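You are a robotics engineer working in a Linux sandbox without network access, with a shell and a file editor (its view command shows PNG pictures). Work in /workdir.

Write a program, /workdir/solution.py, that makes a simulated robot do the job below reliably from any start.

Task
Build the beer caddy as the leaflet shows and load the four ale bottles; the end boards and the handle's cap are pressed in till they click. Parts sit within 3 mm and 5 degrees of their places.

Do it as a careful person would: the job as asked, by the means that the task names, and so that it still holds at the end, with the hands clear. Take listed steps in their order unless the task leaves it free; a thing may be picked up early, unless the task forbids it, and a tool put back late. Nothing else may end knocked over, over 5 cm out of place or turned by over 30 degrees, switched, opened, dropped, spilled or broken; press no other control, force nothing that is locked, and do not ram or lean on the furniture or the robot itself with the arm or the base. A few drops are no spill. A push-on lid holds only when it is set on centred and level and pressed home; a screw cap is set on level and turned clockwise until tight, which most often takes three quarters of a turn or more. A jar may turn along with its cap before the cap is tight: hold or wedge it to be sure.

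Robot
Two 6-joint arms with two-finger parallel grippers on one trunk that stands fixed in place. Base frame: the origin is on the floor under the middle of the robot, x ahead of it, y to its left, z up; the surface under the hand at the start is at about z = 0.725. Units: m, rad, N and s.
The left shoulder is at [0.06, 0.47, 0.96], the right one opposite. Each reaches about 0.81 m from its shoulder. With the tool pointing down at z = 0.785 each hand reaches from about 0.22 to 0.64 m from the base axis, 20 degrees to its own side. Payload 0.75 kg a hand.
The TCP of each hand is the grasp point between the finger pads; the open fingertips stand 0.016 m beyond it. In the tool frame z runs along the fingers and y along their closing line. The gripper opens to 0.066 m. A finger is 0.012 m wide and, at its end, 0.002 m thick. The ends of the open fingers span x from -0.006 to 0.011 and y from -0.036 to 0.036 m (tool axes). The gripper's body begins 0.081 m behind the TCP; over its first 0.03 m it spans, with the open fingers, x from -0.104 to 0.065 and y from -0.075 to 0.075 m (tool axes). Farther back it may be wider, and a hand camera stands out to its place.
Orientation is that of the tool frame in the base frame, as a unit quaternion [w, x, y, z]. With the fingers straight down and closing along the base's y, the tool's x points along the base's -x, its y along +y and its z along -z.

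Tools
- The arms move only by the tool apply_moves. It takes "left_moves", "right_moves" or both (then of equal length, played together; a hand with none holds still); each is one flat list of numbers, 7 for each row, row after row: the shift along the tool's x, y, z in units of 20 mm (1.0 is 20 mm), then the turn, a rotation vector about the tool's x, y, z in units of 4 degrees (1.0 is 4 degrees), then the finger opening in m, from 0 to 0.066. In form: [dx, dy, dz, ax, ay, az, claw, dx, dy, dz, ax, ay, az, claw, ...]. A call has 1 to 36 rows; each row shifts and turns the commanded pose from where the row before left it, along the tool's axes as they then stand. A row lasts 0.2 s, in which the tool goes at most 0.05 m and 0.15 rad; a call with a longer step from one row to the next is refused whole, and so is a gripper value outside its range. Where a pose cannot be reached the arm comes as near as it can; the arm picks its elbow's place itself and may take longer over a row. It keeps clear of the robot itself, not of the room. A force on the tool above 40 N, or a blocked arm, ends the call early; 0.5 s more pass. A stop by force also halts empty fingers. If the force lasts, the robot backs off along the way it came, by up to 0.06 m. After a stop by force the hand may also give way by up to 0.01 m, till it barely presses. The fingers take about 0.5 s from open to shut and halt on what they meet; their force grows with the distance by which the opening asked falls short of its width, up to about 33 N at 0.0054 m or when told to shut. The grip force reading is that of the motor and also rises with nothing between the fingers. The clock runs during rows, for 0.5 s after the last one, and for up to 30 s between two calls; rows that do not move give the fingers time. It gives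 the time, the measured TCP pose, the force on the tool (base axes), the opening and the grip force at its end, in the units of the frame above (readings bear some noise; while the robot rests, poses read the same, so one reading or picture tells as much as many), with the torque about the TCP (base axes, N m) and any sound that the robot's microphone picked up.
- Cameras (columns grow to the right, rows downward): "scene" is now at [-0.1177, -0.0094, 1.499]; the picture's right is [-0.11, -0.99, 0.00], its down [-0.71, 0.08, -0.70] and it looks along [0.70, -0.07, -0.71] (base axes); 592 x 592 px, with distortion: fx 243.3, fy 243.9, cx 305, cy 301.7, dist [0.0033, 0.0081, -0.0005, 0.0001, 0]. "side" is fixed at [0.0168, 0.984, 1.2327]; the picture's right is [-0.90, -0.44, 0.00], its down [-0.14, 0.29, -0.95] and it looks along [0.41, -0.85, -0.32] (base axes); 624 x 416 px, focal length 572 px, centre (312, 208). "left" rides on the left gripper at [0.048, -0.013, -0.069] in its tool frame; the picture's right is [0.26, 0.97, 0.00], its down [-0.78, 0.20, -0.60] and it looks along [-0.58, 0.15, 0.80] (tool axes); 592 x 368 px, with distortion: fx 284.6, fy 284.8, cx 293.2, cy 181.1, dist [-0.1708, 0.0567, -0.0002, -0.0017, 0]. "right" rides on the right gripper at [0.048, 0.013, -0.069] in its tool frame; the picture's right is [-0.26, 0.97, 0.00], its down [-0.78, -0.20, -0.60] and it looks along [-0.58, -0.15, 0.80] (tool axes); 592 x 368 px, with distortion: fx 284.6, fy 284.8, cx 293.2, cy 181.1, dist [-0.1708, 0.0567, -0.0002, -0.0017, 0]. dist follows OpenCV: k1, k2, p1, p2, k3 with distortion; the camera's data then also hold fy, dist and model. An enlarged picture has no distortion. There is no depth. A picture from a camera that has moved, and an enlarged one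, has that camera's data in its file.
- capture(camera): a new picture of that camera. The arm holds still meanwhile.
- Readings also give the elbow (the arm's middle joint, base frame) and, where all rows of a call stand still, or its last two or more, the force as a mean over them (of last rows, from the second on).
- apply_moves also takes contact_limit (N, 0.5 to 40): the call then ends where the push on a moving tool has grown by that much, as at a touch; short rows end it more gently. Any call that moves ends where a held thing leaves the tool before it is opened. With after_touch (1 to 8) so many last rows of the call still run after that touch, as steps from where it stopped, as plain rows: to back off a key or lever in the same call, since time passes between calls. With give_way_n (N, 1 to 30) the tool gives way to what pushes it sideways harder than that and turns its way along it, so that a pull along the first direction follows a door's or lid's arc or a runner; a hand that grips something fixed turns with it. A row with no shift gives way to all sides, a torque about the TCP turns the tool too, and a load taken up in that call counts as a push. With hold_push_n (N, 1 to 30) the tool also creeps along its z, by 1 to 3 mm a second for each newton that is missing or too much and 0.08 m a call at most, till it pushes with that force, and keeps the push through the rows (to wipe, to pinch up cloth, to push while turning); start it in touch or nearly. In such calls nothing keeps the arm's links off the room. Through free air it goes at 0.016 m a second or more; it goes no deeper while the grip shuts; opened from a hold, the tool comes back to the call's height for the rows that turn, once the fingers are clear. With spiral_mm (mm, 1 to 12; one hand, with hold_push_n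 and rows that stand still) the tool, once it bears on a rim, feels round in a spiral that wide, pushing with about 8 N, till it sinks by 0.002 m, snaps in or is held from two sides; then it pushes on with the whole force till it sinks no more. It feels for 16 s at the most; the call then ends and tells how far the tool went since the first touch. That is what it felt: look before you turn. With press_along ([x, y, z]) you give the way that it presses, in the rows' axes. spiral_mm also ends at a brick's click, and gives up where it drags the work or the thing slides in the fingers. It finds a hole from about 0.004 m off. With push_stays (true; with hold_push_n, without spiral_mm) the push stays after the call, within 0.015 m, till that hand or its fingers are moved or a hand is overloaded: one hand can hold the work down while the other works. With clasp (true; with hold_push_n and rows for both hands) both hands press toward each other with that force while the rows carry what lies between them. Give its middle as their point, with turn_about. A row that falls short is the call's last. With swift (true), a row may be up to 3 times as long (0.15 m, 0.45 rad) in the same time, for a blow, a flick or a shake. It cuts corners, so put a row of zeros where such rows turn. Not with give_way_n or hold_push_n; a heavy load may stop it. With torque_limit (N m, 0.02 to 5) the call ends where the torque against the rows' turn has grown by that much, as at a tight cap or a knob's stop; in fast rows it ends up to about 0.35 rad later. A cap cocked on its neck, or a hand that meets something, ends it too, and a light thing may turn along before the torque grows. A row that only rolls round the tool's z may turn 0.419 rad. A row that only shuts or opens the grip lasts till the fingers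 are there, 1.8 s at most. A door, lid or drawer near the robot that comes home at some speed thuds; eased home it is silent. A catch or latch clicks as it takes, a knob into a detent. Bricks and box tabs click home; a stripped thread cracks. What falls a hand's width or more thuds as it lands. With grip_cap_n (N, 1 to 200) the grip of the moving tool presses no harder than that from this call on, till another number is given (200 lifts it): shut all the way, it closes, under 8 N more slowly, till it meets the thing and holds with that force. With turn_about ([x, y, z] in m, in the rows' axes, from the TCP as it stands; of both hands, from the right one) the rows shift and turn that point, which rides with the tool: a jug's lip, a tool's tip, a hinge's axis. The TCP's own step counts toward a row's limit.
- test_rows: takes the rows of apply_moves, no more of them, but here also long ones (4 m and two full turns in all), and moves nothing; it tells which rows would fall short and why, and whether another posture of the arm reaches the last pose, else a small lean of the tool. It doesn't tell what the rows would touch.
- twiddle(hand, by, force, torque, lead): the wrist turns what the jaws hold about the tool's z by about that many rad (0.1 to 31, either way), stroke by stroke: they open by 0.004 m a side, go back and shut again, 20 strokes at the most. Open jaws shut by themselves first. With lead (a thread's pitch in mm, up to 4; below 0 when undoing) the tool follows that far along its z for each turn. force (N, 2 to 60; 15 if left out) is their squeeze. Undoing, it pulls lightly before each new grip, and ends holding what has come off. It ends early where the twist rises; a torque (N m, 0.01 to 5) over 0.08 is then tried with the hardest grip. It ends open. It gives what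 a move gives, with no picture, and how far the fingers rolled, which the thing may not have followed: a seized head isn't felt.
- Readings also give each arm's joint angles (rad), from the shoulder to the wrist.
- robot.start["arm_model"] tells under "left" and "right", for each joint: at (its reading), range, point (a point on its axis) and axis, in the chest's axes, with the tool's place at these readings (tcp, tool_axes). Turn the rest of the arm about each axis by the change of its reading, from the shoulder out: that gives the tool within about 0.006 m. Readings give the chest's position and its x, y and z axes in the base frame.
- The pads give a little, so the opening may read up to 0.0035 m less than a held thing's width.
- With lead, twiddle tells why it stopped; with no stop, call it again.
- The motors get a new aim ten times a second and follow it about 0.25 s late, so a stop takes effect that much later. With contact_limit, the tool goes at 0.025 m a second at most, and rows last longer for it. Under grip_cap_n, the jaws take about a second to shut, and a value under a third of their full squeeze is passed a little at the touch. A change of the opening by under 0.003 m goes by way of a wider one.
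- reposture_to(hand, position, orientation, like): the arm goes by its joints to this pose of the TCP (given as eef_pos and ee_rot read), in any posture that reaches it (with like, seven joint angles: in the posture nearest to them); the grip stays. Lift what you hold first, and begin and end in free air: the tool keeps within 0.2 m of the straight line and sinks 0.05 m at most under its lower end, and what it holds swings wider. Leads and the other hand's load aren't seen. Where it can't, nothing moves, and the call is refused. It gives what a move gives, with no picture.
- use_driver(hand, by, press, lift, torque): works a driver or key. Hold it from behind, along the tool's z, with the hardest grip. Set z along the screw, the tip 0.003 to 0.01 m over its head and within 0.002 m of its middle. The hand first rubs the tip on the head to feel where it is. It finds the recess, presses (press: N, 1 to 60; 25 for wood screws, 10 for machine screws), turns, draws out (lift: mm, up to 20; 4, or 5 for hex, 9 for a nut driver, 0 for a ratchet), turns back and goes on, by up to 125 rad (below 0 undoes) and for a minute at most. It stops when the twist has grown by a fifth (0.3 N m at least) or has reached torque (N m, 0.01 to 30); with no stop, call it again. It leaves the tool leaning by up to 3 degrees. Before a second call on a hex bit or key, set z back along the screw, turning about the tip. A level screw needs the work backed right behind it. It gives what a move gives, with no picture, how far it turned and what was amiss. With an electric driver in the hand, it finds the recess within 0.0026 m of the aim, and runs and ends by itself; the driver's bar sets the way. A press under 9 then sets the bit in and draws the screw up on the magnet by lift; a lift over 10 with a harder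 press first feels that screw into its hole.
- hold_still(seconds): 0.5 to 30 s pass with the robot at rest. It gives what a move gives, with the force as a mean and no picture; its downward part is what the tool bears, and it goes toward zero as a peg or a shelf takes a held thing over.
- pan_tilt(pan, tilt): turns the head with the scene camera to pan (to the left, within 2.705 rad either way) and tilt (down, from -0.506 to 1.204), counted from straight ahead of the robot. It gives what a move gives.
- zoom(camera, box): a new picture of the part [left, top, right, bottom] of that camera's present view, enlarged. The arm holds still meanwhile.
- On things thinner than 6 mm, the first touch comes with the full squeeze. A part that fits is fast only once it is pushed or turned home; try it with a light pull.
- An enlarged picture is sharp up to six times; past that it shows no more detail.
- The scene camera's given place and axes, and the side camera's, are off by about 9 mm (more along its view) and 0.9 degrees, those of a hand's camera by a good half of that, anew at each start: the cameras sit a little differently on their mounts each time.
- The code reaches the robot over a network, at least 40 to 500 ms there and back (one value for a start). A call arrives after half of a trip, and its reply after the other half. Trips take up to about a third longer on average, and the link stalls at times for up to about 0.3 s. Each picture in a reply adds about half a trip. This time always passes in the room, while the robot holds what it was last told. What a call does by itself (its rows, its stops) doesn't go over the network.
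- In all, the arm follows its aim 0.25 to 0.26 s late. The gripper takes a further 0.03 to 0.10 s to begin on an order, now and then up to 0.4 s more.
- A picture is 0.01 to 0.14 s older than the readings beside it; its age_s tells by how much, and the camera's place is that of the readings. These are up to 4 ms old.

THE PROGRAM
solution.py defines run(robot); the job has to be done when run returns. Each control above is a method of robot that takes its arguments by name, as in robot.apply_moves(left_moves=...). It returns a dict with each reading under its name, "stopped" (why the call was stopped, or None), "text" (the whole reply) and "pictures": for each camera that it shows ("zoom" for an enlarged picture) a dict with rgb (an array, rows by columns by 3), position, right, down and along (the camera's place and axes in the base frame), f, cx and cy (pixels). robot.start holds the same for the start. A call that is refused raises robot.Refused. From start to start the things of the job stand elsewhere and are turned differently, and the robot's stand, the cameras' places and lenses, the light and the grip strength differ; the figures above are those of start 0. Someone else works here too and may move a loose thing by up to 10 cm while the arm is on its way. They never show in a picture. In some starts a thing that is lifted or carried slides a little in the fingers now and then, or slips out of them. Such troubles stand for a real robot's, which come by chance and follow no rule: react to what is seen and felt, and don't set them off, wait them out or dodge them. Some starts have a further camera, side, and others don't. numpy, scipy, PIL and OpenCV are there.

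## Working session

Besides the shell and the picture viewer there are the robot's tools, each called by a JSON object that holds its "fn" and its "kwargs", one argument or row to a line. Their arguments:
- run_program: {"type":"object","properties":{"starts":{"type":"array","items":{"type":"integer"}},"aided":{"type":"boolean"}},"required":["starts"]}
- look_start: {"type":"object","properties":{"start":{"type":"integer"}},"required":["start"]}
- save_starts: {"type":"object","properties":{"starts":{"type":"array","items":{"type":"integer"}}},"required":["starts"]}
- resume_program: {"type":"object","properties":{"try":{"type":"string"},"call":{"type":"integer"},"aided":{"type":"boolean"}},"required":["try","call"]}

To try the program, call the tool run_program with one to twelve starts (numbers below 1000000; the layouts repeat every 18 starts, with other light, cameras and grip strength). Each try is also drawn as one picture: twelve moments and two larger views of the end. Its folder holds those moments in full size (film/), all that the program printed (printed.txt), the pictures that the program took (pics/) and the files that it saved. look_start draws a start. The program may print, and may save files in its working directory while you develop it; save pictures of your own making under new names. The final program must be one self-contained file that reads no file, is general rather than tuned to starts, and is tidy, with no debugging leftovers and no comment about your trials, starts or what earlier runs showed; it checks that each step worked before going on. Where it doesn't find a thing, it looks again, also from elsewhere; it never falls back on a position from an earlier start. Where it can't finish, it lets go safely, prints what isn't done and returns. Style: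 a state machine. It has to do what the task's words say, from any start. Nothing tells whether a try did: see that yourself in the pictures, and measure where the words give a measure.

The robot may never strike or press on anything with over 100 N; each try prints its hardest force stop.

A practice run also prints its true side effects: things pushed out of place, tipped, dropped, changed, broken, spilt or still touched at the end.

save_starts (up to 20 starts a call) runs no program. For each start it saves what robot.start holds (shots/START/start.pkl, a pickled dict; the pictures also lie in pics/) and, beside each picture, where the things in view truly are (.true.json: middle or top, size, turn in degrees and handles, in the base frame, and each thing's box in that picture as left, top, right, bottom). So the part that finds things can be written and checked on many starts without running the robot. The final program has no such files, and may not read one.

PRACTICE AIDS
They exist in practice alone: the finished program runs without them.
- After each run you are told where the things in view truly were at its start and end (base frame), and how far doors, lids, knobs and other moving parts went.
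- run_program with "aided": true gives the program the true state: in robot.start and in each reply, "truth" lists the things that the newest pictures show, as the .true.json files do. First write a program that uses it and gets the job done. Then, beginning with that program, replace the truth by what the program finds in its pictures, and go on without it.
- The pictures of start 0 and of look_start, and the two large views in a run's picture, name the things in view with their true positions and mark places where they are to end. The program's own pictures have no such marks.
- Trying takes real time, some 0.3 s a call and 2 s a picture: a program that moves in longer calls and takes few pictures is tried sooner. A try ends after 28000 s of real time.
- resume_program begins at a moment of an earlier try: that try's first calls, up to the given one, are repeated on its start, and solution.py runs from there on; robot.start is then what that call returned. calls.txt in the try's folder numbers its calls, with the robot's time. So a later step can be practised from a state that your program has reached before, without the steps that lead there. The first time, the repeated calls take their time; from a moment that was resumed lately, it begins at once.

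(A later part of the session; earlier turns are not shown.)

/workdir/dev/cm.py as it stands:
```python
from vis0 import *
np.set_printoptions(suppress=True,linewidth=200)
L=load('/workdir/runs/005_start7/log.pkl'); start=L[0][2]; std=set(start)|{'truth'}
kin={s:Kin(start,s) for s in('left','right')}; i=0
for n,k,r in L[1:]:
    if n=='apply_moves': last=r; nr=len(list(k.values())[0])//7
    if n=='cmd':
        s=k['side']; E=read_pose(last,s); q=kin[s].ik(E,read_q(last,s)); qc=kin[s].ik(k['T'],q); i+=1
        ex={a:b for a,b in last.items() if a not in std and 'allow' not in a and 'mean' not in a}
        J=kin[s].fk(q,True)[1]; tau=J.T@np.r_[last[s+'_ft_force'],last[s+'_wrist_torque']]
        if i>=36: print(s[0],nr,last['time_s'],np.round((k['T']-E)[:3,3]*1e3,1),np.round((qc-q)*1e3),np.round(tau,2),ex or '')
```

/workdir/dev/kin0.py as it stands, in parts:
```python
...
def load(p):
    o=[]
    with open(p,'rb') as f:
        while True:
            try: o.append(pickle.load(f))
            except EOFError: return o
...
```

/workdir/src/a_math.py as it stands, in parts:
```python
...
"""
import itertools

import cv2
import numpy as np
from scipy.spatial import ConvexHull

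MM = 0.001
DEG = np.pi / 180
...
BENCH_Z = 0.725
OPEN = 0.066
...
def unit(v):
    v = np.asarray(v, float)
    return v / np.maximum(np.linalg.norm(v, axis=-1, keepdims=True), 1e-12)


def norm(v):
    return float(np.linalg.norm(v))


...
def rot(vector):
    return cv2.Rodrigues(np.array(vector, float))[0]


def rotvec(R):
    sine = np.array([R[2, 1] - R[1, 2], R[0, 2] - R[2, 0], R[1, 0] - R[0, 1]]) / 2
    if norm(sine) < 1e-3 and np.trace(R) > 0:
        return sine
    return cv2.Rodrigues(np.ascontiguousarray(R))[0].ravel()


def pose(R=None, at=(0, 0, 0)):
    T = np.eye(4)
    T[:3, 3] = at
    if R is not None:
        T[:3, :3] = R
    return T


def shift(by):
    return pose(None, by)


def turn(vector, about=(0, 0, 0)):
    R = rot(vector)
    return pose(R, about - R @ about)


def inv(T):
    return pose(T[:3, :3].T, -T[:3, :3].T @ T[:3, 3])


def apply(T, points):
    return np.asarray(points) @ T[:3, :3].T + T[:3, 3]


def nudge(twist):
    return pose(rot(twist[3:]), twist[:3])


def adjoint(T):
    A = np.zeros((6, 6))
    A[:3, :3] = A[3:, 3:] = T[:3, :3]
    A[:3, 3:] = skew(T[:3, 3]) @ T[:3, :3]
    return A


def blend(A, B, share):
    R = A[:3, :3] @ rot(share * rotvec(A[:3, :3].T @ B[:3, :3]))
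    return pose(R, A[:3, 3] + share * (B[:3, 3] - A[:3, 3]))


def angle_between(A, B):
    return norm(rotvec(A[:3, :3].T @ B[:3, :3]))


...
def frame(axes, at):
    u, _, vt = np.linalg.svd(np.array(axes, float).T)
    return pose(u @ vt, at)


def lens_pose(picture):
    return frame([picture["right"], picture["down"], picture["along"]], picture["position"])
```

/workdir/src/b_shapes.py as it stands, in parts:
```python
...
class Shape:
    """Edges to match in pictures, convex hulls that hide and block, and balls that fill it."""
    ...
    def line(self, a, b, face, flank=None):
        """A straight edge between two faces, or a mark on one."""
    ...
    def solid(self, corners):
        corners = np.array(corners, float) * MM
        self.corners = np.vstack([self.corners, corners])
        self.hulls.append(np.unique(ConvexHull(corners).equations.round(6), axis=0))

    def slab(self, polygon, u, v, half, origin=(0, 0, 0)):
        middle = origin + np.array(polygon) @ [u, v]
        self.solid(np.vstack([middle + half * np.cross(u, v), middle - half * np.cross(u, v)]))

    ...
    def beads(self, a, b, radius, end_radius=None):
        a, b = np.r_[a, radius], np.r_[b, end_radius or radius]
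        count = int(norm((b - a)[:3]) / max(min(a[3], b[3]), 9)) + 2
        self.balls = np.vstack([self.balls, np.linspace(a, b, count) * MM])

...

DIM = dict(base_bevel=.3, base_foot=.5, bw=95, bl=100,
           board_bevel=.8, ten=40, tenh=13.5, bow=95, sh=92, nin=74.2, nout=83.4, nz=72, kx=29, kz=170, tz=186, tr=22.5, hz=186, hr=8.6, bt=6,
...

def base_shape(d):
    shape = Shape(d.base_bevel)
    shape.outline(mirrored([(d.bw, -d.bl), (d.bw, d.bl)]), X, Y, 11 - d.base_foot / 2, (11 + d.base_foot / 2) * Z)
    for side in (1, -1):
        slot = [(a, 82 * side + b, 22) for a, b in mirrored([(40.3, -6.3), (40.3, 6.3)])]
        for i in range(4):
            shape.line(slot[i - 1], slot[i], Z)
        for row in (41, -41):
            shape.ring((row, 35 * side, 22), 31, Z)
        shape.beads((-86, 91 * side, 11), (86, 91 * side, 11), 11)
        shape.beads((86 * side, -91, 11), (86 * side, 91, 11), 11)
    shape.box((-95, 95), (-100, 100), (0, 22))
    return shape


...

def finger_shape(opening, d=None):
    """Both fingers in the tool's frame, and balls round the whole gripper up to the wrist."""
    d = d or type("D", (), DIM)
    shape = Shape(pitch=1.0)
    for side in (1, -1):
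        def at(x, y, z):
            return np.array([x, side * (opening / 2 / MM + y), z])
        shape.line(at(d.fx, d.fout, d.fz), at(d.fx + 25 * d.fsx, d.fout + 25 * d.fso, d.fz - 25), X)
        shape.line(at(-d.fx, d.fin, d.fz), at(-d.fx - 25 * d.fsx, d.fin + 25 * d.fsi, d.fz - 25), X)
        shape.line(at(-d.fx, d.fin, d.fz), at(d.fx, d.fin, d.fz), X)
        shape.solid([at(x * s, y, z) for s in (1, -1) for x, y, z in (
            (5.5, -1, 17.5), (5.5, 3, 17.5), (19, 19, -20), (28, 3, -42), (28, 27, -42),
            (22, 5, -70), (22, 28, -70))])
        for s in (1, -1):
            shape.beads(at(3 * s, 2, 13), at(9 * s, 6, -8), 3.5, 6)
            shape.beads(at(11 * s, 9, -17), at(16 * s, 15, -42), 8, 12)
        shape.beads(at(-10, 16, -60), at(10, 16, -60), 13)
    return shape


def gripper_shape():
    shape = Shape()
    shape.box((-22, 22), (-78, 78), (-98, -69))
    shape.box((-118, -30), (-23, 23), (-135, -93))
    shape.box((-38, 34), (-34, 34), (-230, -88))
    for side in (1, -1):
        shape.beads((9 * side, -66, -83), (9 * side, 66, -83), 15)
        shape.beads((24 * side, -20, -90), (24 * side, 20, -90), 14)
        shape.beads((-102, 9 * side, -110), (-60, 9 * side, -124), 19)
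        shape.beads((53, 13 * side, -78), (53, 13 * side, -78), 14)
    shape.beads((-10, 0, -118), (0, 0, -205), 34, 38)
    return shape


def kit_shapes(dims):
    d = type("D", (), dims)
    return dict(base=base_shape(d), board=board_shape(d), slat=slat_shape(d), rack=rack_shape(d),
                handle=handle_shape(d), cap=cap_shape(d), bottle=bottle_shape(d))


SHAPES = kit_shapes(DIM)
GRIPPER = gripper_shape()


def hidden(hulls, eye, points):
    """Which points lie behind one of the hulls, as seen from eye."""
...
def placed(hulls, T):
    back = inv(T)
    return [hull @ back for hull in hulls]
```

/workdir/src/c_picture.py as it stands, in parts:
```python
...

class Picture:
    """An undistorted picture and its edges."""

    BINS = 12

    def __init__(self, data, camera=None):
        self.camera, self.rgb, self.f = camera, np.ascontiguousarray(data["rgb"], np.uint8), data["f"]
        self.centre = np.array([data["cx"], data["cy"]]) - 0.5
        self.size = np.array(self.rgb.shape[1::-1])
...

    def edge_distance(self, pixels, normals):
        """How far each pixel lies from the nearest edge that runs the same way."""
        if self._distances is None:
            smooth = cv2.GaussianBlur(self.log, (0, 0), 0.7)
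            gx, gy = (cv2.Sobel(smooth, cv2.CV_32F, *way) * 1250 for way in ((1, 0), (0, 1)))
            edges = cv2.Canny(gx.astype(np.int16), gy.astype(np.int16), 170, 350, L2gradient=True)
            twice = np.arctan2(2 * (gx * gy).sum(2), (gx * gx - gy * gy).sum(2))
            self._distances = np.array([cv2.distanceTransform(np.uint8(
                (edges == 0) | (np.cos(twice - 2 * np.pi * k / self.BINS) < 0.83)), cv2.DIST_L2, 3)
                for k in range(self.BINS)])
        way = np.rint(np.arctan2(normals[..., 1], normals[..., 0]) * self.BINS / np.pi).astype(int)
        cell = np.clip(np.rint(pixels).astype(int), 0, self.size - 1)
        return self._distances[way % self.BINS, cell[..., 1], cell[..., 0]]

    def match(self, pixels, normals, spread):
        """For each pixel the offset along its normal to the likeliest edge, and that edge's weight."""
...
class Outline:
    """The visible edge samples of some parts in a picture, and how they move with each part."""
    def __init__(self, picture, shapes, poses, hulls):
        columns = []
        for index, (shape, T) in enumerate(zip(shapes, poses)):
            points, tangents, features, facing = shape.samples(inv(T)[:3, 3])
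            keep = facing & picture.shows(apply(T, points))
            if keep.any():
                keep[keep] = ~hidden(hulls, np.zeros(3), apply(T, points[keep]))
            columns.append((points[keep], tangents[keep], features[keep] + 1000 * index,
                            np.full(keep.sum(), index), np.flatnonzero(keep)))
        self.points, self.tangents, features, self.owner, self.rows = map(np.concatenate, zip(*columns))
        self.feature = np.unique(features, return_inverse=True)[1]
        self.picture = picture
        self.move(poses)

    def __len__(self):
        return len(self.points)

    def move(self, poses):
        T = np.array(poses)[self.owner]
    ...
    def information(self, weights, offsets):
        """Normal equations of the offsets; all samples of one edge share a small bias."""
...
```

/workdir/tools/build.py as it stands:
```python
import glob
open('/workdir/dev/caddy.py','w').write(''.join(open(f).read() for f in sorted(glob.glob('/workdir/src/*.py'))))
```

```bash
cd /workdir && python3 - <<'EOF'
import re
s=open('src/b_shapes.py').read()
a=s.index('DIM = dict('); b=s.index('def base_shape')
s=s[:a]+'''DIM = dict(base_bevel=0, base_foot=.6, bw=95.1, bl=100.2,
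           board_bevel=0, ten=39.6, tenh=13.7, bow=94.4, sh=92.7, nin=73.4, nout=83.9, nz=72.3, kx=28.8, kz=170.4, tz=185.5, tr=23.3, hz=186, hr=8.65, bt=6,
           slat_bevel=1.3, sl=99.7, sin=75.4, sout=88.6, snz=20, sh2=40, st=4.1,
           rack_bevel=0, rx=125.1, ry=98.5, rh=6.8, rack_foot=.7,
           rr=8, rl=180.6, tipr=5, tipl=193.5, hdr=14.7, hdl=13.2, hdb=2.9, cr=14.8, ch=20, cb=7, cfoot=1,
           capr=13.4, capz=206.7, bor=30.2, s0=27.9, s1=16.7, n0=13.7, n1=12, lab0=20, lab1=100.8)


'''+s[b:]
a=s.index('def finger_shape'); b=s.index('def gripper_shape')
s=s[:a]+'''@functools.lru_cache(None)
def finger_shape(opening):
    """Both fingers, in the tool's frame."""
    shape = Shape(pitch=1.0)
    for side in (1, -1):
        def at(x, y, z):
            return np.array([x + 2.7, side * (opening / 2 / MM + y), z])
        shape.line(at(5, 2.8, 16.5), at(11.4, 10.5, -8.5), X)
        shape.line(at(-5, 0.4, 16.5), at(-11.4, 2, -8.5), X)
        shape.line(at(-5, 0.4, 16.5), at(5, 0.4, 16.5), X)
        shape.solid([at(x * s, y, z) for s in (1, -1) for x, y, z in (
            (6.5, -1.2, 18), (6.5, 4, 18), (19, 19, -20), (28, 3, -42), (28, 27, -42),
            (22, 5, -70), (22, 28, -70))])
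        for s in (1, -1):
            shape.beads(at(4 * s, 2, 13), at(8 * s, 6, -8), 3.5, 6)
            shape.beads(at(10 * s, 9, -17), at(16 * s, 15, -42), 8, 12)
        shape.beads(at(-10, 16, -60), at(10, 16, -60), 13)
    return shape


'''+s[b:]
open('src/b_shapes.py','w').write(s)
s=open('src/a_math.py').read()
s=s.replace("import itertools\n","import functools\nimport itertools\n").replace("from scipy.spatial import ConvexHull","from scipy.sparse.csgraph import dijkstra\nfrom scipy.spatial import ConvexHull")
s=s.replace('''def adjoint(T):''','''def twist_of(T):
    return np.r_[T[:3, 3], rotvec(T[:3, :3])]


def spread_of(mm, degrees):
    return np.r_[np.broadcast_to(mm, 3) * MM, np.broadcast_to(degrees, 3) * DEG]


def adjoint(T):''')
open('src/a_math.py','w').write(s.rstrip('\n')+'\n\n\n')
EOF
cat > src/d_linkage.py <<'EOF'
# ---------------------------------------------------------------- the arm's linkage

class Linkage:
    """Kinematics of one arm from its shoulder, for one or many postures at a time."""

    AXES = (2, 1, 1, 2, 1, 2)

    def __init__(self, model):
        at, limits, points, axes = (np.delete(model[key], 2, 0) for key in ("at", "range", "point", "axis"))
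        upper, fore, hand = points[2] - points[1], points[4] - points[2], model["tcp"] - points[4]
        self.shoulder = points[1]
        self.lengths = (0, norm(upper), norm(fore), 0, 0, norm(hand))
        self.signs = np.where(np.array(self.AXES) == 2, axes[0][2], 1)
        bend = np.arctan2(upper @ np.cross(axes[1], Z), upper[2]) - at[1]
        self.bends = np.array([0, bend, -bend, 0, 0, 0])
        self.low, self.high = limits[:, 0] + 0.1, limits[:, 1] - 0.1
        self.low[2], self.low[4] = bend + 0.3, 0.25

    def links(self, q):
        angles = q * self.signs + self.bends
        frames = [np.eye(4)]
        for joint, (axis, length) in enumerate(zip(self.AXES, self.lengths)):
            a, b = (axis + 1) % 3, (axis + 2) % 3
            hinge = np.zeros(angles.shape[:-1] + (4, 4)) + np.eye(4)
            hinge[..., a, a] = hinge[..., b, b] = np.cos(angles[..., joint])
            hinge[..., b, a] = np.sin(angles[..., joint])
            hinge[..., a, b] = -hinge[..., b, a]
            hinge[..., :3, 3] = length * hinge[..., :3, 2]
            frames.append(frames[-1] @ hinge)
        return frames

    def tool(self, q):
        return self.links(q)[-1]

    def jacobian(self, q):
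        """The tool's twist, in its own frame, for a turn of each joint."""
        frames = self.links(q)
        back = inv(frames[-1])
        return np.array([adjoint(back @ T)[:, 3 + axis] for T, axis in zip(frames, self.AXES)]).T

    def solve(self, T):
        """The posture for a tool pose; beyond the reach the elbow comes out straight."""
        _, upper, fore, _, _, hand = self.lengths
        x, y, z = np.moveaxis(T[..., :3, 3] - hand * T[..., :3, 2], -1, 0)
        cosine = (x * x + y * y + z * z - upper ** 2 - fore ** 2) / (2 * upper * fore)
        elbow = np.arccos(np.clip(cosine, -1, 1))
        lift = np.arctan2(np.hypot(x, y), z) - np.arctan2(fore * np.sin(elbow), upper + fore * np.cos(elbow))
        angles = np.stack([np.arctan2(y, x), lift, elbow, 0 * x, 0 * x, 0 * x], -1)
        forearm = self.tool((angles - self.bends) * self.signs)
        R = np.swapaxes(forearm[..., :3, :3], -1, -2) @ T[..., :3, :3]
        angles[..., 3] = np.arctan2(R[..., 1, 2], R[..., 0, 2])
        angles[..., 4] = np.arccos(np.clip(R[..., 2, 2], -1, 1))
        angles[..., 5] = np.arctan2(R[..., 2, 1], -R[..., 2, 0])
        return (angles - self.bends) * self.signs

    def slack(self, q):
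        """How far a posture keeps from the limits, the straight elbow and the straight wrist."""
        return np.minimum(q - self.low, self.high - q).min(-1)


EOF
cat > src/e_belief.py <<'EOF'
# ---------------------------------------------------------------- what is believed to be where

class Belief:
    """The joint covariance of the errors of all frames."""

    def __init__(self):
        self.frames, self.cov = [], np.zeros((0, 0))
        self.random = np.random.default_rng(0)

    def correct(self, error):
        for member in self.frames:
            member.correct(error[member.states])

    def fit(self, picture, parts, hulls, least):
        """Fits the parts' edges to the picture; keeps the result if that share of them is met."""
        fit = Fit(self, picture, parts, hulls)
        before = [member.save() for member in self.frames]
        share = fit.run()
        if share is not None and share >= least:
            self.cov = self.cov - fit.gain
        else:
            for member, saved in zip(self.frames, before):
                member.restore(saved)
        return share


class Frame:
    """A pose on a parent frame (None: the room), with six error states in the belief."""

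    def __init__(self, belief, parent, T, spread):
        self.belief, self.states = belief, slice(len(belief.cov), len(belief.cov) + 6)
        belief.frames.append(self)
        belief.cov = np.pad(belief.cov, (0, 6))
        self.gain = np.eye(6)
        self.reset(parent, T, spread)

    def reset(self, parent, T, spread):
        self.parent, self.T = parent, T
        self.fade(0, spread)

    def fade(self, kept, spread):
        cov = self.belief.cov
        cov[self.states] *= kept
        cov[:, self.states] *= kept
        self.loosen(spread * np.sqrt(1 - kept ** 2))

    def loosen(self, spread, about=np.eye(4)):
        """Allows for a motion of the given spread, in the axes of a frame placed on this one."""
        motion = adjoint(about) * spread
        self.belief.cov[self.states, self.states] += motion @ motion.T

    def world(self):
        return self.T if self.parent is None else self.parent.world() @ self.T

    def seen_from(self, other):
        return self.world() if other is None else inv(other.world()) @ self.world()

    def jacobian(self, other=None):
        """How this frame moves, in its own axes and against the other one, with the error states."""
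        if self.parent is None:
            J = np.zeros((6, len(self.belief.cov)))
        else:
            J = adjoint(inv(self.T)) @ self.parent.jacobian()
        J[:, self.states] += self.gain
        return J if other is None else J - adjoint(other.seen_from(self)) @ other.jacobian()

    def doubt(self, other=None, about=np.eye(4)):
        J = adjoint(inv(about)) @ self.jacobian(other)
        return np.sqrt(np.abs(np.diag(J @ self.belief.cov @ J.T)))

    def attach(self, parent):
        change = np.eye(len(self.belief.cov))
        change[self.states] = self.jacobian(parent)
        self.belief.cov = change @ self.belief.cov @ change.T
        self.parent, self.T = parent, self.seen_from(parent)

    def pin(self, other, T, spread, about=np.eye(4)):
        """Takes it as measured, within spread, that this frame stands at T on the other one."""
        lever, cov = adjoint(inv(about)), self.belief.cov
        J = lever @ self.jacobian(other)
        gain = np.linalg.solve(J @ cov @ J.T + np.diag(spread ** 2), J @ cov).T
        self.belief.correct(gain @ twist_of(inv(self.seen_from(other) @ about) @ T @ about))
        cov = cov - gain @ J @ cov
        self.belief.cov = (cov + cov.T) / 2

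    def correct(self, error):
        self.T = self.T @ nudge(error)

    def save(self):
        return self.T

    def restore(self, saved):
        self.T = saved


class Joints(Frame):
    """The end of a linkage; its error states are the offsets of the joints' readings."""

    def __init__(self, belief, parent, linkage, spread):
        super().__init__(belief, parent, np.eye(4), spread)
        self.linkage, self.read, self.offsets = linkage, np.zeros(6), np.zeros(6)

    def correct(self, error):
        self.restore(self.offsets + error)

    def save(self):
        return self.offsets

    def restore(self, saved):
        self.offsets = saved
        self.T, self.gain = self.linkage.tool(self.read + saved), self.linkage.jacobian(self.read + saved)


class Part(Frame):
    def __init__(self, belief, name, shape, parent=None, T=np.eye(4), spread=np.zeros(6)):
        super().__init__(belief, parent, T, spread)
        self.name, self.shape = name, shape

    def hulls(self):
        return placed(self.shape.hulls, self.world())

    def balls(self, T):
        return np.c_[apply(T, self.shape.balls[:, :3]), self.shape.balls[:, 3]]


class Fit:
    """One update of the belief: a random search within its doubt, then robust least squares."""

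    FEWEST = 14

    def __init__(self, belief, picture, parts, hulls):
        self.belief, self.picture, self.parts, self.hulls = belief, picture, parts, hulls
        J = self.jacobian()
        values, vectors = np.linalg.eigh(J @ belief.cov @ J.T)
        self.basis = belief.cov @ J.T @ vectors[:, values > 1e-12] / np.sqrt(values[values > 1e-12])
        self.moved = np.zeros(self.basis.shape[1])
        self.outline = self.gain = None

    def jacobian(self):
        return np.vstack([part.jacobian(self.picture.camera) for part in self.parts])

    def poses(self):
        return [part.seen_from(self.picture.camera) for part in self.parts]

    def trace(self):
        self.outline = Outline(self.picture, [part.shape for part in self.parts], self.poses(), self.hulls())
        return len(self.outline) >= self.FEWEST

    def step(self, by):
        self.moved += by
        self.belief.correct(self.basis @ by)
        self.outline.move(self.poses())

    def search(self):
        random, outline = self.belief.random, self.outline
        some = random.permutation(len(outline))[:250]
        flow = outline.flow[some].reshape(2 * len(some), -1) @ self.jacobian() @ self.basis
        _, sizes, ways = np.linalg.svd(flow / np.sqrt(len(flow)), full_matrices=False)
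        tries = random.normal(size=(int(np.clip(150 * norm(sizes), 500, 5000)), len(ways[:8]))) @ ways[:8]
        for _ in range(12):
            flow = outline.flow[some].reshape(2 * len(some), -1) @ self.jacobian() @ self.basis
            shifts = np.float32(tries) @ np.float32(flow.T)
            reach = np.sqrt((shifts ** 2).mean())
            if reach < 1.5:
                break
            pixels = np.float32(outline.pixels[some]) + shifts.reshape(len(tries), -1, 2)
            distance = self.picture.edge_distance(pixels, outline.normals[some])
            cost = np.minimum(distance / np.clip(reach / 4, 2, 8), 1).mean(1)
            best = tries[np.argsort(cost + 0.003 * ((self.moved + tries) ** 2).sum(1))[:15]]
            self.step(best[0])
            tries = 0.2 * random.normal(size=(500, 15)) @ (best - best[0]) + 0.3 * tries[:500]
            tries[0] = 0

    def run(self):
        """The share of the visible edges that the picture bears out; None if too few are in view."""
        if not self.trace():
            return None
        self.search()
        if not self.trace():
            return None
        outline, prior = self.outline, np.eye(len(self.moved))
        for spread in (2.5, 1.8, 1.3, 1.0, 1.0):
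            offsets, strength = self.picture.match(outline.pixels, outline.normals, spread)
            motion, step = self.jacobian() @ self.basis, 0 * self.moved
            for _ in range(3):
                misses = offsets - outline.slope @ motion @ step
                weights = strength * outline.apart / (1 + (misses / (0.8 * spread)) ** 2) ** 2
                normal, pull = outline.information(weights, offsets)
                after = np.linalg.inv(prior + motion.T @ normal @ motion)
                step = after @ (motion.T @ pull - self.moved)
            self.step(step)
        self.gain = self.basis @ (prior - (after + after.T) / 2) @ self.basis.T
        self.met = np.minimum(3 * strength, 1) * (np.abs(misses) < np.hypot(0.9, 0.4 * MM * outline.scale))
        return np.average(self.met, weights=outline.length * outline.apart + 1e-6)


EOF
python3 - <<'EOF'
s=open('/workdir/src/c_picture.py').read()
s=s.replace('''        self.picture = picture
        self.move(poses)
''','''        self.picture = picture
        self.move(poses)
        a, b = cKDTree(self.pixels).query_pairs(4.5, output_type="ndarray").T
        crowded = np.abs(((self.pixels[a] - self.pixels[b]) * self.normals[a]).sum(1)) > 0.7
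        self.apart = np.ones(len(self))
        self.apart[np.r_[a[crowded], b[crowded]]] = 0.15
''').replace("            if keep.any():","            if keep.any() and hulls:")
open('/workdir/src/c_picture.py','w').write(s)
s=open('/workdir/src/a_math.py').read().replace("import ConvexHull","import ConvexHull, cKDTree")
open('/workdir/src/a_math.py','w').write(s)
EOF
python3 tools/build.py; cd dev; python3 - <<'EOF'
from caddy import *
from kin0 import load,Kin,read_pose
import pickle
for st in (0,3,7):
    s=pickle.load(open('../shots/%d/start.pkl'%st,'rb'))
    for side in('left','right'):
        m=s['arm_model'][side]; L=Linkage(m); q=np.delete(m['at'],2); T=shift(-L.shoulder)@frame(m['tool_axes'],m['tcp'])
        print(L.lengths,L.bends[1],np.round(twist_of(inv(T)@L.tool(q))*1e3,2),np.round((L.solve(T)-q)*1e3,2), s['chest position'], list(s['pictures']))
L=load('../runs/005_start7/log.pkl')
for n,k,r in L[:14]:
    if n=='zoom': print(k,{a:b for a,b in r['pictures']['zoom'].items() if a!='rgb'})
print([ (k,v) for k,v in L[1][2].items() if k!='truth'])
EOF
```

```text
(0, 0.3058497997383683, 0.2999989833316107, 0, 0, 0.1997520713284346) 0.19601490112610975 [ 0.07  0.05 -0.03 -0.05  0.79  0.73] [ 0.2  -0.1   0.24 -0.6  -0.66  0.87] [-0.0, -0.0001, 0.9598] ['scene', 'right', 'left', 'side']
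(0, 0.3058975645538879, 0.3000236823985733, 0, 0, 0.19974751562910611) 0.19597777073125724 [ 0.03  0.05 -0.04  0.01  0.7  -0.84] [ 0.02 -0.39  0.64 -0.32 -0.87  0.9 ] [-0.0, -0.0001, 0.9598] ['scene', 'right', 'left', 'side']
(0, 0.30584651379409244, 0.30002373239462243, 0, 0, 0.19975132039613655) 0.19583198588762052 [ 0.06 -0.02  0.04 -0.07  0.83  0.78] [ 0.17 -0.33  0.38 -0.7  -0.51  0.85] [-0.0, -0.0001, 0.96] ['scene', 'right', 'left', 'side']
(0, 0.305801536948394, 0.29997363217456297, 0, 0, 0.19974668958458358) 0.19586296921411084 [ 0.15 -0.06  0.05  0.01  0.92 -0.79] [ 0.14  0.02 -0.21 -0.61 -0.5   1.04] [-0.0, -0.0001, 0.96] ['scene', 'right', 'left', 'side']
(0, 0.305818590017023, 0.29994162765444876, 0, 0, 0.1997424591818174) 0.19611784748011904 [0.15 0.07 0.01 0.07 0.78 0.82] [ 0.11  0.26 -0.41 -0.71 -0.18  0.84] [0.0001, -0.0001, 0.9599] ['scene', 'right', 'left', 'side']
(0, 0.3058852235725028, 0.2999939499389946, 0, 0, 0.19977822704188763) 0.19594667504179772 [ 0.07 -0.04  0.01  0.07  0.81 -0.89] [-0.13 -0.25  0.28  0.65 -0.53  0.61] [0.0001, -0.0001, 0.9599] ['scene', 'right', 'left', 'side']
{'camera': 'left', 'box': [220, 92, 380, 229]} {'position': array([0.2501, 0.2705, 1.1277]), 'right': array([ 0.3208,  0.8274, -0.4609]), 'down': array([0.811 , 0.0112, 0.5849]), 'along': array([ 0.489 , -0.5614, -0.6675]), 'f': 753.2, 'cx': 276.3, 'cy': 243.6, 'age_s': 0.122}
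{'camera': 'left', 'box': [157, 135, 335, 276]} {'position': array([0.2573, 0.2184, 1.1169]), 'right': array([ 0.2257,  0.9413, -0.251 ]), 'down': array([ 0.8801, -0.0866,  0.4669]), 'along': array([ 0.4177, -0.3262, -0.848 ]), 'f': 715.8, 'cx': 423.0, 'cy': 120.6, 'age_s': 0.134}
[('stopped', None), ('text', "time_s: 2.6\nleft_eef_pos: [0.3307, 0.4499, 1.0969]\nleft_ee_rot: [-0.002, -0.001, 1.0, -0.01]\nleft_ft_force: [1.6, -0.6, 0.4]\nleft_wrist_torque: [0.07, -0.02, 0.0]\nleft_gripper_width: 0.0659\nleft_grasp_force: 0.0\nleft_joint angles: [0.059, -0.283, 0.0, 1.745, 0.019, 1.681, 0.063]\nleft_elbow: [0.0341, 0.472, 1.265]\nright_eef_pos: [0.3044, -0.7362, 0.9818]\nright_ee_rot: [-0.011, 0.001, 1.0, 0.01]\nright_ft_force: [-1.0, 0.4, -0.5]\nright_wrist_torque: [-0.01, 0.0, 0.02]\nright_gripper_width: 0.0659\nright_grasp_force: 0.1\nright_joint angles: [-0.827, 0.056, 0.0, 1.766, -0.003, 1.347, -0.824]\nright_elbow: [0.112, -0.5259, 1.256]\nleft joints allow a turn about the tool's z of: [2.967, -2.967]\nchest position: [0.0001, -0.0001, 0.9599]\nchest axes: [[1.0, 0.0, 0.0], [0.0, 1.0, 0.0], [0.0, 0.0, 1.0]]"), ('time_s', 2.6), ('left_eef_pos', [0.3307, 0.4499, 1.0969]), ('left_ee_rot', [-0.002, -0.001, 1.0, -0.01]), ('left_ft_force', [1.6, -0.6, 0.4]), ('left_wrist_torque', [0.07, -0.02, 0.0]), ('left_gripper_width', 0.0659), ('left_grasp_force', 0.0), ('left_joint angles', [0.059, -0.283, 0.0, 1.745, 0.019, 1.681, 0.063]), ('left_elbow', [0.0341, 0.472, 1.265]), ('right_eef_pos', [0.3044, -0.7362, 0.9818]), ('right_ee_rot', [-0.011, 0.001, 1.0, 0.01]), ('right_ft_force', [-1.0, 0.4, -0.5]), ('right_wrist_torque', [-0.01, 0.0, 0.02]), ('right_gripper_width', 0.0659), ('right_grasp_force', 0.1), ('right_joint angles', [-0.827, 0.056, 0.0, 1.766, -0.003, 1.347, -0.824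]), ('right_elbow', [0.112, -0.5259, 1.256]), ("left joints allow a turn about the tool's z of", [2.967, -2.967]), ('chest position', [0.0001, -0.0001, 0.9599]), ('chest axes', [[1.0, 0.0, 0.0], [0.0, 1.0, 0.0], [0.0, 0.0, 1.0]]), ('pictures', {})]
```

```bash
cd /workdir && python3 - <<'EOF'
s=open('/workdir/src/c_picture.py').read()
a=s.index('class Picture:'); b=s.index('    def edge_distance')
s=s[:a]+'''class Lens:
    """A pinhole camera."""

    def __init__(self, data, enlarged=1):
        self.f = data["f"] * enlarged
        self.centre = np.array([data["cx"], data["cy"]]) * enlarged - 0.5
        self.size = np.array(np.shape(data["rgb"])[1::-1]) * enlarged

    def project(self, points):
        return self.f * points[..., :2] / np.maximum(points[..., 2:], 1e-3) + self.centre

    def shows(self, points):
        pixels = self.project(points)
        return (points[..., 2] > 0.02) & ((pixels > 4) & (pixels < self.size - 5)).all(-1)

    def ray(self, pixel):
        return np.r_[(pixel - self.centre) / self.f, 1]


class Picture(Lens):
    """An undistorted picture and its edges."""

    BINS = 12

    def __init__(self, data, camera=None):
        super().__init__(data)
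        self.camera, self.rgb = camera, np.ascontiguousarray(data["rgb"], np.uint8)
        self.log = np.log(cv2.GaussianBlur(self.rgb.astype(np.float32), (0, 0), 0.8) + 25)
        self._distances = None

'''+s[b:]
open('/workdir/src/c_picture.py','w').write(s)
EOF
cat > src/f_arm.py <<'EOF'
# ---------------------------------------------------------------- the arms

class Setback(Exception):
    """A step did not work."""


class Obstacles:
    """Hulls and balls that an arm has to keep clear of."""

    def __init__(self, hulls, balls=()):
        self.planes = np.float32(np.vstack(hulls))
        self.starts = np.cumsum([0] + [len(hull) for hull in hulls[:-1]])
        self.balls = np.reshape(balls, (-1, 4))

    def gaps(self, balls):
        """The free space round each ball, up to 5 cm."""
        centres, radii = np.float32(balls[..., :3].reshape(-1, 3)), balls[..., 3].ravel()
        gaps = radii + 0.05
        low, high = centres.min(0), centres.max(0)
        nearest = np.minimum(self.planes[:, :3] * low, self.planes[:, :3] * high).sum(1) + self.planes[:, 3]
        for hull, least in zip(np.split(self.planes, self.starts[1:]), np.maximum.reduceat(nearest, self.starts)):
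            if least < 0.09:
                gaps = np.minimum(gaps, (hull[:, :3] @ centres.T + hull[:, 3:]).max(0))
        if len(self.balls):
            gaps = np.minimum(gaps, (cdist(centres, self.balls[:, :3]) - self.balls[:, 3]).min(1))
        return (gaps - radii).reshape(balls.shape[:-1])


class Arm:
    """One arm with its camera. Postures are joint readings; poses are true ones, as believed."""

    PLAY = spread_of(0.6, 0.08)
    STICTION = np.array([3, 13, 10, 4, 5, 6]) * 1e-3

    def __init__(self, scene, side):
        start, belief = scene.robot.start, scene.belief
        self.scene, self.side, self.held = scene, side, None
        self.linkage = Linkage(start["arm_model"][side])
        self.root = shift(self.linkage.shoulder + start["chest position"])
        self.shoulder = Frame(belief, None, self.root, spread_of((6, 4, 2), 0.3))
        self.joints = Joints(belief, self.shoulder, self.linkage, np.array([0.7, 0.7, 0.7, 2.5, 3, 5]) * DEG)
        self.tool = Frame(belief, self.joints, np.eye(4), self.PLAY)
        self.fingers = Part(belief, "fingers", None, self.tool, spread=spread_of(0.5, 0.5))
        self.note(start)
        self.command, self.claw = self.reading, OPEN
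        picture = start["pictures"][side]
        self.lens, self.bulge = Lens(picture, 2), picture.get("dist", [0, 0])[:2]
        self.mount = inv(self.reading) @ lens_pose(picture)
        self.camera = Frame(belief, self.tool, self.mount, spread_of(4, 0.4))

    def note(self, reply):
        w, *axis = reply[self.side + "_ee_rot"]
        self.read(pose(rot(unit(axis) * 2 * np.arctan2(norm(axis), w)), reply[self.side + "_eef_pos"]))
        self.width = reply[self.side + "_gripper_width"]
        self.force = np.array(reply.get(self.side + "_mean force", reply[self.side + "_ft_force"]))
        self.fingers.shape = finger_shape(round(self.width, 3))

    def read(self, reading):
        self.reading, self.q = reading, self.linkage.solve(inv(self.root) @ reading)
        kept = np.exp(-norm(self.q - self.joints.read))
        self.tool.fade(kept, self.PLAY)
        self.tool.T = blend(np.eye(4), self.tool.T, kept)
        self.joints.read = self.q
        self.joints.correct(0)

    def posture(self, T):
        return self.linkage.solve(inv(self.shoulder.T) @ T @ inv(self.tool.T)) - self.joints.offsets

    def pose_at(self, q):
        return self.shoulder.T @ self.linkage.tool(q + self.joints.offsets) @ self.tool.T

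    def hand_balls(self, opening=None, load=None):
        if load is None:
            load = self.held.balls(self.held.T) if self.held else np.zeros((0, 4))
        fingers = self.fingers.shape if opening is None else finger_shape(round(opening, 3))
        return np.vstack([GRIPPER.balls, fingers.balls, np.reshape(load, (-1, 4))])

    def balls(self, postures, hand):
        """Balls round the forearm and the hand, for each posture."""
        _, _, elbow, wrist, _, _, tool = self.linkage.links(postures + self.joints.offsets)
        along = np.linspace(0, 1, 9)[:, None]
        forearm = elbow[:, None, :3, 3] * (1 - along) + wrist[:, None, :3, 3] * along
        centres = np.concatenate([forearm, hand[:, :3] @ tool[:, :3, :3].swapaxes(1, 2) + tool[:, None, :3, 3]], 1)
        radii = np.broadcast_to(np.r_[np.full(9, 0.042), hand[:, 3]], centres.shape[:2])
        return np.dstack([apply(self.shoulder.T, centres), radii])

    def hulls(self, q=None):
        """What the arm hides from a camera."""
        links = self.linkage.links((self.q if q is None else q) + self.joints.offsets)
        return (placed(GRIPPER.hulls + self.fingers.shape.hulls, self.shoulder.T @ links[6])
                + placed(FOREARM.hulls, self.shoulder.T @ links[4]))

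    def clearance(self, postures, obstacles, hand=None):
        """The least free space in each posture; negative where the arm can't take it."""
        hand = self.hand_balls() if hand is None else hand
        gaps = np.full(len(postures), -1.0)
        within = np.flatnonzero(self.linkage.slack(postures) > 0)
        for some in np.array_split(within, len(within) // 100 + 1) if len(within) else ():
            gaps[some] = obstacles.gaps(self.balls(postures[some], hand)).min(1)
        return gaps

    def rows(self, postures):
        """The rows that take the command through these postures."""
        rows = []
        for T in self.root @ self.linkage.tool(np.array(postures)):
            step = twist_of(inv(self.command) @ T)
            rows.append([*step[:3] / 0.02, *step[3:] / (4 * DEG), self.claw])
            self.command = T
        return rows

    def aim(self):
        return self.linkage.solve(inv(self.root) @ self.command)

    def follow(self, postures, **options):
        return self.scene.play({self: self.rows(postures)}, **options)

    def leg(self, a, b, pace, straight):
        """Postures from a to b that start and end gently; pace is the tool's way in a row."""
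        A, B = self.linkage.tool(a), self.linkage.tool(b)
        way = max(norm(A[:3, 3] - B[:3, 3]), 0.36 * angle_between(A, B), 0.3 * np.abs(a - b).max())
        shares = ramp(way / pace)
        if not straight:
            return a + np.outer(shares, b - a)
        return self.linkage.solve(np.array([blend(A, B, share) for share in shares]))

    def line(self, *poses, pace=0.012, **options):
        postures = [self.aim()]
        for T in poses:
            postures.extend(self.leg(postures[-1], self.posture(T), pace, True))
        if self.linkage.slack(np.array(postures)).min() < -0.09:
            raise Setback(f"the {self.side} arm can't reach")
        return self.follow(postures[1:], **options)

    def shiver(self, q):
        """Postures that swing round q and die down, which frees the joints from their friction."""
        swings = np.r_[np.linspace(3, 1, 10) * (-1) ** np.arange(10), 0, 0]
        return q + np.outer(swings, self.STICTION)

    def settle(self, T, within=0.7 * MM, tries=4):
        """Brings the tool to rest at T, in free air."""
        for _ in range(tries):
            if norm(twist_of(inv(T) @ self.tool.world()) * [1, 1, 1, 0.1, 0.1, 0.1]) < within:
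                break
            q = self.aim() + self.posture(T) - self.q
            self.follow([*self.leg(self.aim(), q, 0.012, True), *self.shiver(q)])

    def grip(self, opening):
        self.claw = opening
        return self.follow([self.aim()] * 4)

    def route(self, goal, obstacles, margin):
        """Postures to the goal, over a random roadmap whose legs are checked when they are needed."""
        random, hand = self.scene.belief.random, self.hand_balls()
        nodes = np.array([self.aim(), goal])
        needed = np.minimum(obstacles.gaps(self.balls(nodes, hand)) - 2 * MM, margin)
        ends, blocked = self.pose_at(nodes), []
        for scatter in (0.03, 0.05, 0.08, 0.1, 0.12):
            for _ in range(60):
                costs = cdist(nodes * [1, 1, 0.7, 0.5, 0.5, 0.4], nodes * [1, 1, 0.7, 0.5, 0.5, 0.4]) + 0.2
                for leg in blocked:
                    costs[leg] = costs[leg[::-1]] = 0
                following = dijkstra(costs, indices=1, return_predecessors=True)[1]
                if following[0] < 0:
                    break
                at, postures = 0, []
                while at != 1:
                    leg = at, following[at]
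                    fine = self.leg(*nodes[[*leg]], 0.02, bool(self.held))
                    least = np.min([needed[end] if end < 2 else needed[0] * 0 + margin for end in leg], 0)
                    if (self.linkage.slack(fine).min() < -0.06 or np.abs(np.diff(fine, axis=0)).max() > 0.3
                            or (obstacles.gaps(self.balls(fine, hand)) < least).any()):
                        blocked.append(leg)
                        break
                    postures.extend(self.leg(*nodes[[*leg]], 0.022 if self.held else 0.034, bool(self.held)))
                    at = following[at]
                else:
                    return postures
            vias = [blend(*ends, share) for share in np.clip(random.uniform(-0.4, 1.4, 200), 0, 1)]
            for T in vias:
                lean = random.normal(0, 4 * scatter, 3) * (Z if self.held else 1)
                T[:3, :3] = rot(lean * random.uniform()) @ T[:3, :3]
                T[:3, 3] += (random.normal(-0.6 * X, 1) * scatter + random.uniform(0, 0.25) * Z) * random.uniform()
            vias = self.posture(np.array(vias))
            nodes = np.vstack([nodes, vias[self.clearance(vias, obstacles) > margin + 3 * MM][:14]])
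        return None

    def travel(self, T):
        obstacles = self.scene.obstacles(self)
        for margin in (0.02, 0.008):
            postures = self.route(self.posture(T), obstacles, margin)
            if postures:
                return self.follow(postures)
        raise Setback(f"the {self.side} arm has no free way")


EOF
python3 - <<'EOF'
s=open('/workdir/src/a_math.py').read()
s=s.replace('''def angle_between(''','''def ramp(steps):
    """Shares of a way, of 1 / steps each at most, that start and end gently."""
    count = int(np.ceil(steps)) + 2
    speeds = np.minimum(np.minimum(np.arange(count), np.arange(count)[::-1]) + 1, 3)
    return np.cumsum(speeds) / speeds.sum()


def angle_between(''')
s=s.replace("import ConvexHull, cKDTree\n","import ConvexHull, cKDTree\nfrom scipy.spatial.distance import cdist\n")
open('/workdir/src/a_math.py','w').write(s)
s=open('/workdir/src/b_shapes.py').read()
s=s.replace('''def kit_shapes(dims):''','''def block_shape(xs, ys, zs):
    shape = Shape()
    shape.box(xs, ys, zs)
    return shape


def kit_shapes(dims):''').replace("GRIPPER = gripper_shape()\n","GRIPPER = gripper_shape()\nFOREARM = block_shape((-32, 32), (-36, 36), (-330, 20))\n")
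s=s.replace('''def kit_shapes(dims):''','''def room_shape():
    """The bench and what stands round the kit, from the bench's front edge before the rack."""
    shape = Shape()
    shape.box((0, 700), (-1200, 800), (-100, 0))
    shape.slab([(322, 0), (700, 0), (700, 215), (490, 215), (322, 8)], X, Z, 1200)
    shape.box((338, 700), (-1200, 800), (280, 330))
    shape.box((350, 700), (-1200, 800), (330, 460))
    shape.box((0, 330), (120, 800), (0, 50))
    shape.box((0, 330), (-1200, -580), (0, 60))
    shape.box((215, 330), (-1200, -595), (0, 132))
    return shape


def kit_shapes(dims):''').replace("GRIPPER = gripper_shape()\n","GRIPPER = gripper_shape()\nROOM = room_shape()\nTRUNK = block_shape((-300, 175), (-700, 700), (0, 835))\n")
open('/workdir/src/b_shapes.py','w').write(s)
EOF
cat > src/g_scene.py <<'EOF'
# ---------------------------------------------------------------- the scene

class Scene:
    """The arms, the parts and the room, and the calls to the robot that keep them up to date."""

    def __init__(self, robot):
        self.robot, self.belief = robot, Belief()
        self.left, self.right = self.arms = Arm(self, "left"), Arm(self, "right")
        self.parts, self.room, self.heard = [], shift((0.31, 0.195, BENCH_Z)), ""

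    def other(self, arm):
        return self.right if arm is self.left else self.left

    def add(self, name, parent, T, spread):
        self.parts.append(Part(self.belief, name, SHAPES[name], parent, T, spread))
        return self.parts[-1]

    def play(self, rows, **options):
        """Plays each arm's rows; tells why the robot stopped, if it did."""
        for first in range(0, max(map(len, rows.values())), 36):
            moves = {arm.side + "_moves": np.ravel(own[first:first + 36]).tolist() for arm, own in rows.items()}
            self.reply = reply = self.robot.apply_moves(**moves, **options)
            self.heard += reply["text"]
            for arm in self.arms:
                arm.note(reply)
            if reply["stopped"] or "out of reach" in reply["text"]:
                for arm in rows:
                    arm.command = arm.reading
                return reply["stopped"] or "out of reach"
        return None

    def obstacles(self, arm, ignore=(), alone=False):
        hulls = placed(ROOM.hulls, self.room) + TRUNK.hulls
        for part in self.parts:
            if part is not arm.held and part not in ignore:
                hulls += part.hulls()
        other = self.other(arm)
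        return Obstacles(hulls, () if alone else other.balls(other.q[None], other.hand_balls(load=())))

    def screens(self, arm):
        """All that may hide something from the arm's camera, apart from its own fingers."""
        return self.other(arm).hulls() + [hull for part in self.parts for hull in part.hulls()]

    def snap(self, arm, points=None, border=0.01):
        """A picture from the arm's camera, enlarged to these points."""
        lens, box = arm.lens, [0, 0, *arm.lens.size]
        if points is not None:
            seen = apply(inv(arm.camera.world()), points)
            depth = np.maximum(seen[:, 2:], 0.05)
            flat = np.clip(seen[:, :2] / depth, -1.2, 1.2)
            square = (flat ** 2).sum(1, keepdims=True)
            pixels = lens.f * flat * (1 + square * (arm.bulge[0] + square * arm.bulge[1])) + lens.centre
            pixels = np.clip(pixels, 0, lens.size)
            scale = lens.f / np.median(depth)
            half = np.maximum(np.ptp(pixels, axis=0) / 2 + border * scale + 10, [0.06 * scale, 0.038 * scale])
            middle = (pixels.min(0) + pixels.max(0)) / 2
            box = np.clip([middle - half, middle + half], 0, lens.size).ravel()
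        data = self.robot.zoom(camera=arm.side, box=[int(edge / 2) for edge in box])["pictures"]["zoom"]
        arm.read(lens_pose(data) @ inv(arm.mount))
        return Picture(data, arm.camera)

    def fit(self, arm, picture, parts, least=0.5):
        def hulls():
            if arm.fingers in parts:
                return []
            return placed(self.screens(arm) + arm.fingers.hulls(), inv(arm.camera.world()))
        return self.belief.fit(picture, parts, hulls, least)

    def look(self, arm, *parts):
        """Takes a picture of the parts and tells for each how well its edges are met."""
        points = np.vstack([apply(part.world(), part.shape.corners) for part in parts])
        doubt = max(norm(part.doubt(arm.camera)[:3]) for part in parts)
        picture = self.snap(arm, points, 0.004 + 2 * doubt)
        return [self.fit(arm, picture, [part]) for part in parts]

    def vantage(self, arm, parts, focus, obstacles=None, distances=(0.17, 0.36), heights=(20, 75)):
        """The tool pose from which the parts, or the first against the second, are measured best."""
        random = self.belief.random
        bearing, roll = random.uniform(-np.pi, np.pi, (2, 3000))
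        height = random.uniform(*heights, 3000) * DEG
        poses = np.tile(np.eye(4), (3000, 1, 1))
        poses[:, :3, :3] = Rotation.from_euler("ZYZ", np.c_[bearing, np.pi / 2 + height, roll]).as_matrix()
        poses[:, :3, 3] = focus - random.uniform(*distances, (3000, 1)) * poses[:, :3, 2]
        postures = np.vstack([arm.q, arm.posture(poses @ turn(-0.2 * X) @ inv(arm.camera.T))])
        postures = postures[(arm.linkage.slack(postures) > 0.05) & (np.abs(postures[:, 3]) < 2)]
        postures = postures[np.argsort(np.abs(postures - arm.q).max(1) + random.uniform(0, 2, len(postures)))][:400]
        postures = postures[arm.clearance(postures, obstacles or self.obstacles(arm)) > 0.03][:50]
        if not len(postures):
            raise Setback(f"the {arm.side} arm has no place to look from")
        screens, fingers = self.screens(arm), placed(arm.fingers.shape.hulls, inv(arm.camera.T))
        wanted = np.hstack([sign * adjoint(shift(-focus) @ part.world()) for sign, part in zip((1, -1), parts)])
        wanted[3:] *= 0.08
        costs = []
        for q in postures:
            back = inv(arm.pose_at(q) @ arm.camera.T)
            outline = Outline(arm.lens, [part.shape for part in parts], [back @ part.world() for part in parts],
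                              placed(screens, back) + fingers)
            normal = np.diag(np.tile(spread_of(5, 2), len(parts)) ** -2)
            if len(outline):
                normal += outline.information(outline.apart, outline.apart)[0]
            error = np.trace(wanted @ np.linalg.solve(normal, wanted.T))
            costs.append(np.log(error) / 2 + 0.15 * np.abs(q - arm.q).max())
        return arm.pose_at(postures[np.argmin(costs)])


EOF
sed -i 's/^from scipy.spatial.distance import cdist/from scipy.spatial.distance import cdist\nfrom scipy.spatial.transform import Rotation/' src/a_math.py
cat > dev/harness.py <<'EOF'
import os; os.environ['OMP_NUM_THREADS']=os.environ['OPENBLAS_NUM_THREADS']='1'
import sys,pickle,time,re; sys.path.insert(0,'/workdir/dev')
import caddy
from caddy import *
cv2.setNumThreads(1)
try:
    import threadpoolctl; threadpoolctl.threadpool_limits(1)
except Exception: pass
np.set_printoptions(suppress=True,linewidth=200,precision=2)
KNOWN=('stopped','text','time_s','pictures','truth','chest position','chest axes','head pan, tilt')
class Rec:
    """logs every call"""
    cur=None
    def __init__(s,robot,n0=0): s.r=robot; s.start=robot.start; s.Refused=robot.Refused; s.n=n0; s.t=0; s.truth=robot.start.get('truth'); s.f=open('log.pkl','wb'); Rec.cur=s
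    def __getattr__(s,n):
        if n.startswith('__'): raise AttributeError(n)
        def f(**k):
            r=getattr(s.r,n)(**k); s.n+=1; s.t=r.get('time_s',s.t)
            if r.get('truth'): s.truth=r['truth']
            pickle.dump((s.n,n,k,{a:b for a,b in r.items() if a!='pictures'}),s.f); s.f.flush()
            ex={a:b for a,b in r.items() if a not in KNOWN and not re.match('(left|right)(_(eef|ee_|ft_|wrist_t|gripper_w|grasp_f|joint a|elbow|mean f)| joints allow)',a)}
            if ex or r.get('stopped'): print('   !! call',s.n,'t',s.t,r.get('stopped'),ex)
            return r
        return f
    def __reduce__(s): return (_cur,())
def _cur(): return Rec.cur
_run=Fit.run; VERBOSE=[True]
def run_fit(self):
    before=self.poses(); d0=[p.doubt(self.picture.camera) for p in self.parts]
    share=_run(self); pic=self.picture; n=Rec.cur.n if Rec.cur else getattr(pic,'tag',0)
    if not hasattr(pic,'im'): pic.im=cv2.resize(pic.rgb[...,::-1],None,fx=2,fy=2,interpolation=cv2.INTER_CUBIC)
    if share is not None:
        for p,m in zip(self.outline.pixels,self.met): cv2.circle(pic.im,tuple(np.clip(np.rint(((p+.5)*2-.5)*16),-1e5,1e5).astype(int)),14,(0,255,0) if m>.5 else (0,0,255),-1,cv2.LINE_AA,4)
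    os.makedirs('ov',exist_ok=True); cv2.imwrite('ov/%03d.jpg'%n,pic.im)
    if VERBOSE[0]: print('   fit',n,'+'.join(p.name for p in self.parts),'n',len(self.outline),'share',share and round(share,2),'z',round(norm(self.moved),1),'moved',twist_of(inv(before[0])@self.poses()[0])*1e3,'doubt',d0[0]*1e3)
    return share
Fit.run=run_fit
def save(obj,name=None):
    pickle.dump(obj,open('state_%s.pkl'%(name or Rec.cur.n),'wb')); print('saved state at call',Rec.cur.n,'t',Rec.cur.t,'cpu',round(time.process_time()))
def truth_objs(things):
    import vis0; return vis0.truth_objs(things)
def load(p):
    o=[]
    with open(p,'rb') as f:
        while True:
            try: o.append(pickle.load(f))
            except EOFError: return o
EOF
python3 tools/build.py; grep -n "truth\|true.json" dev/fit1.py dev/cm.py dev/ba.py | head; python3 -c "
import threadpoolctl"
```

```text
dev/fit1.py:5:    L=load(f'/workdir/runs/005_start{st}/log.pkl'); start=L[0][2]; objs=truth_objs(start['truth']); V=[]; ims=[]
dev/fit1.py:25:            V.append(dict(cam=c,kind=n,p=p,C0=C0,C=pic.C,q=q,last={k:v for k,v in last.items() if k!='truth'},cmd=cmd)); ims.append(draw(pic,uv,rr,w))
dev/cm.py:3:L=load('/workdir/runs/005_start7/log.pkl'); start=L[0][2]; std=set(start)|{'truth'}Traceback (most recent call last):
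  File "<string>", line 2, in <module>
    import threadpoolctl
ModuleNotFoundError: No module named 'threadpoolctl'
```

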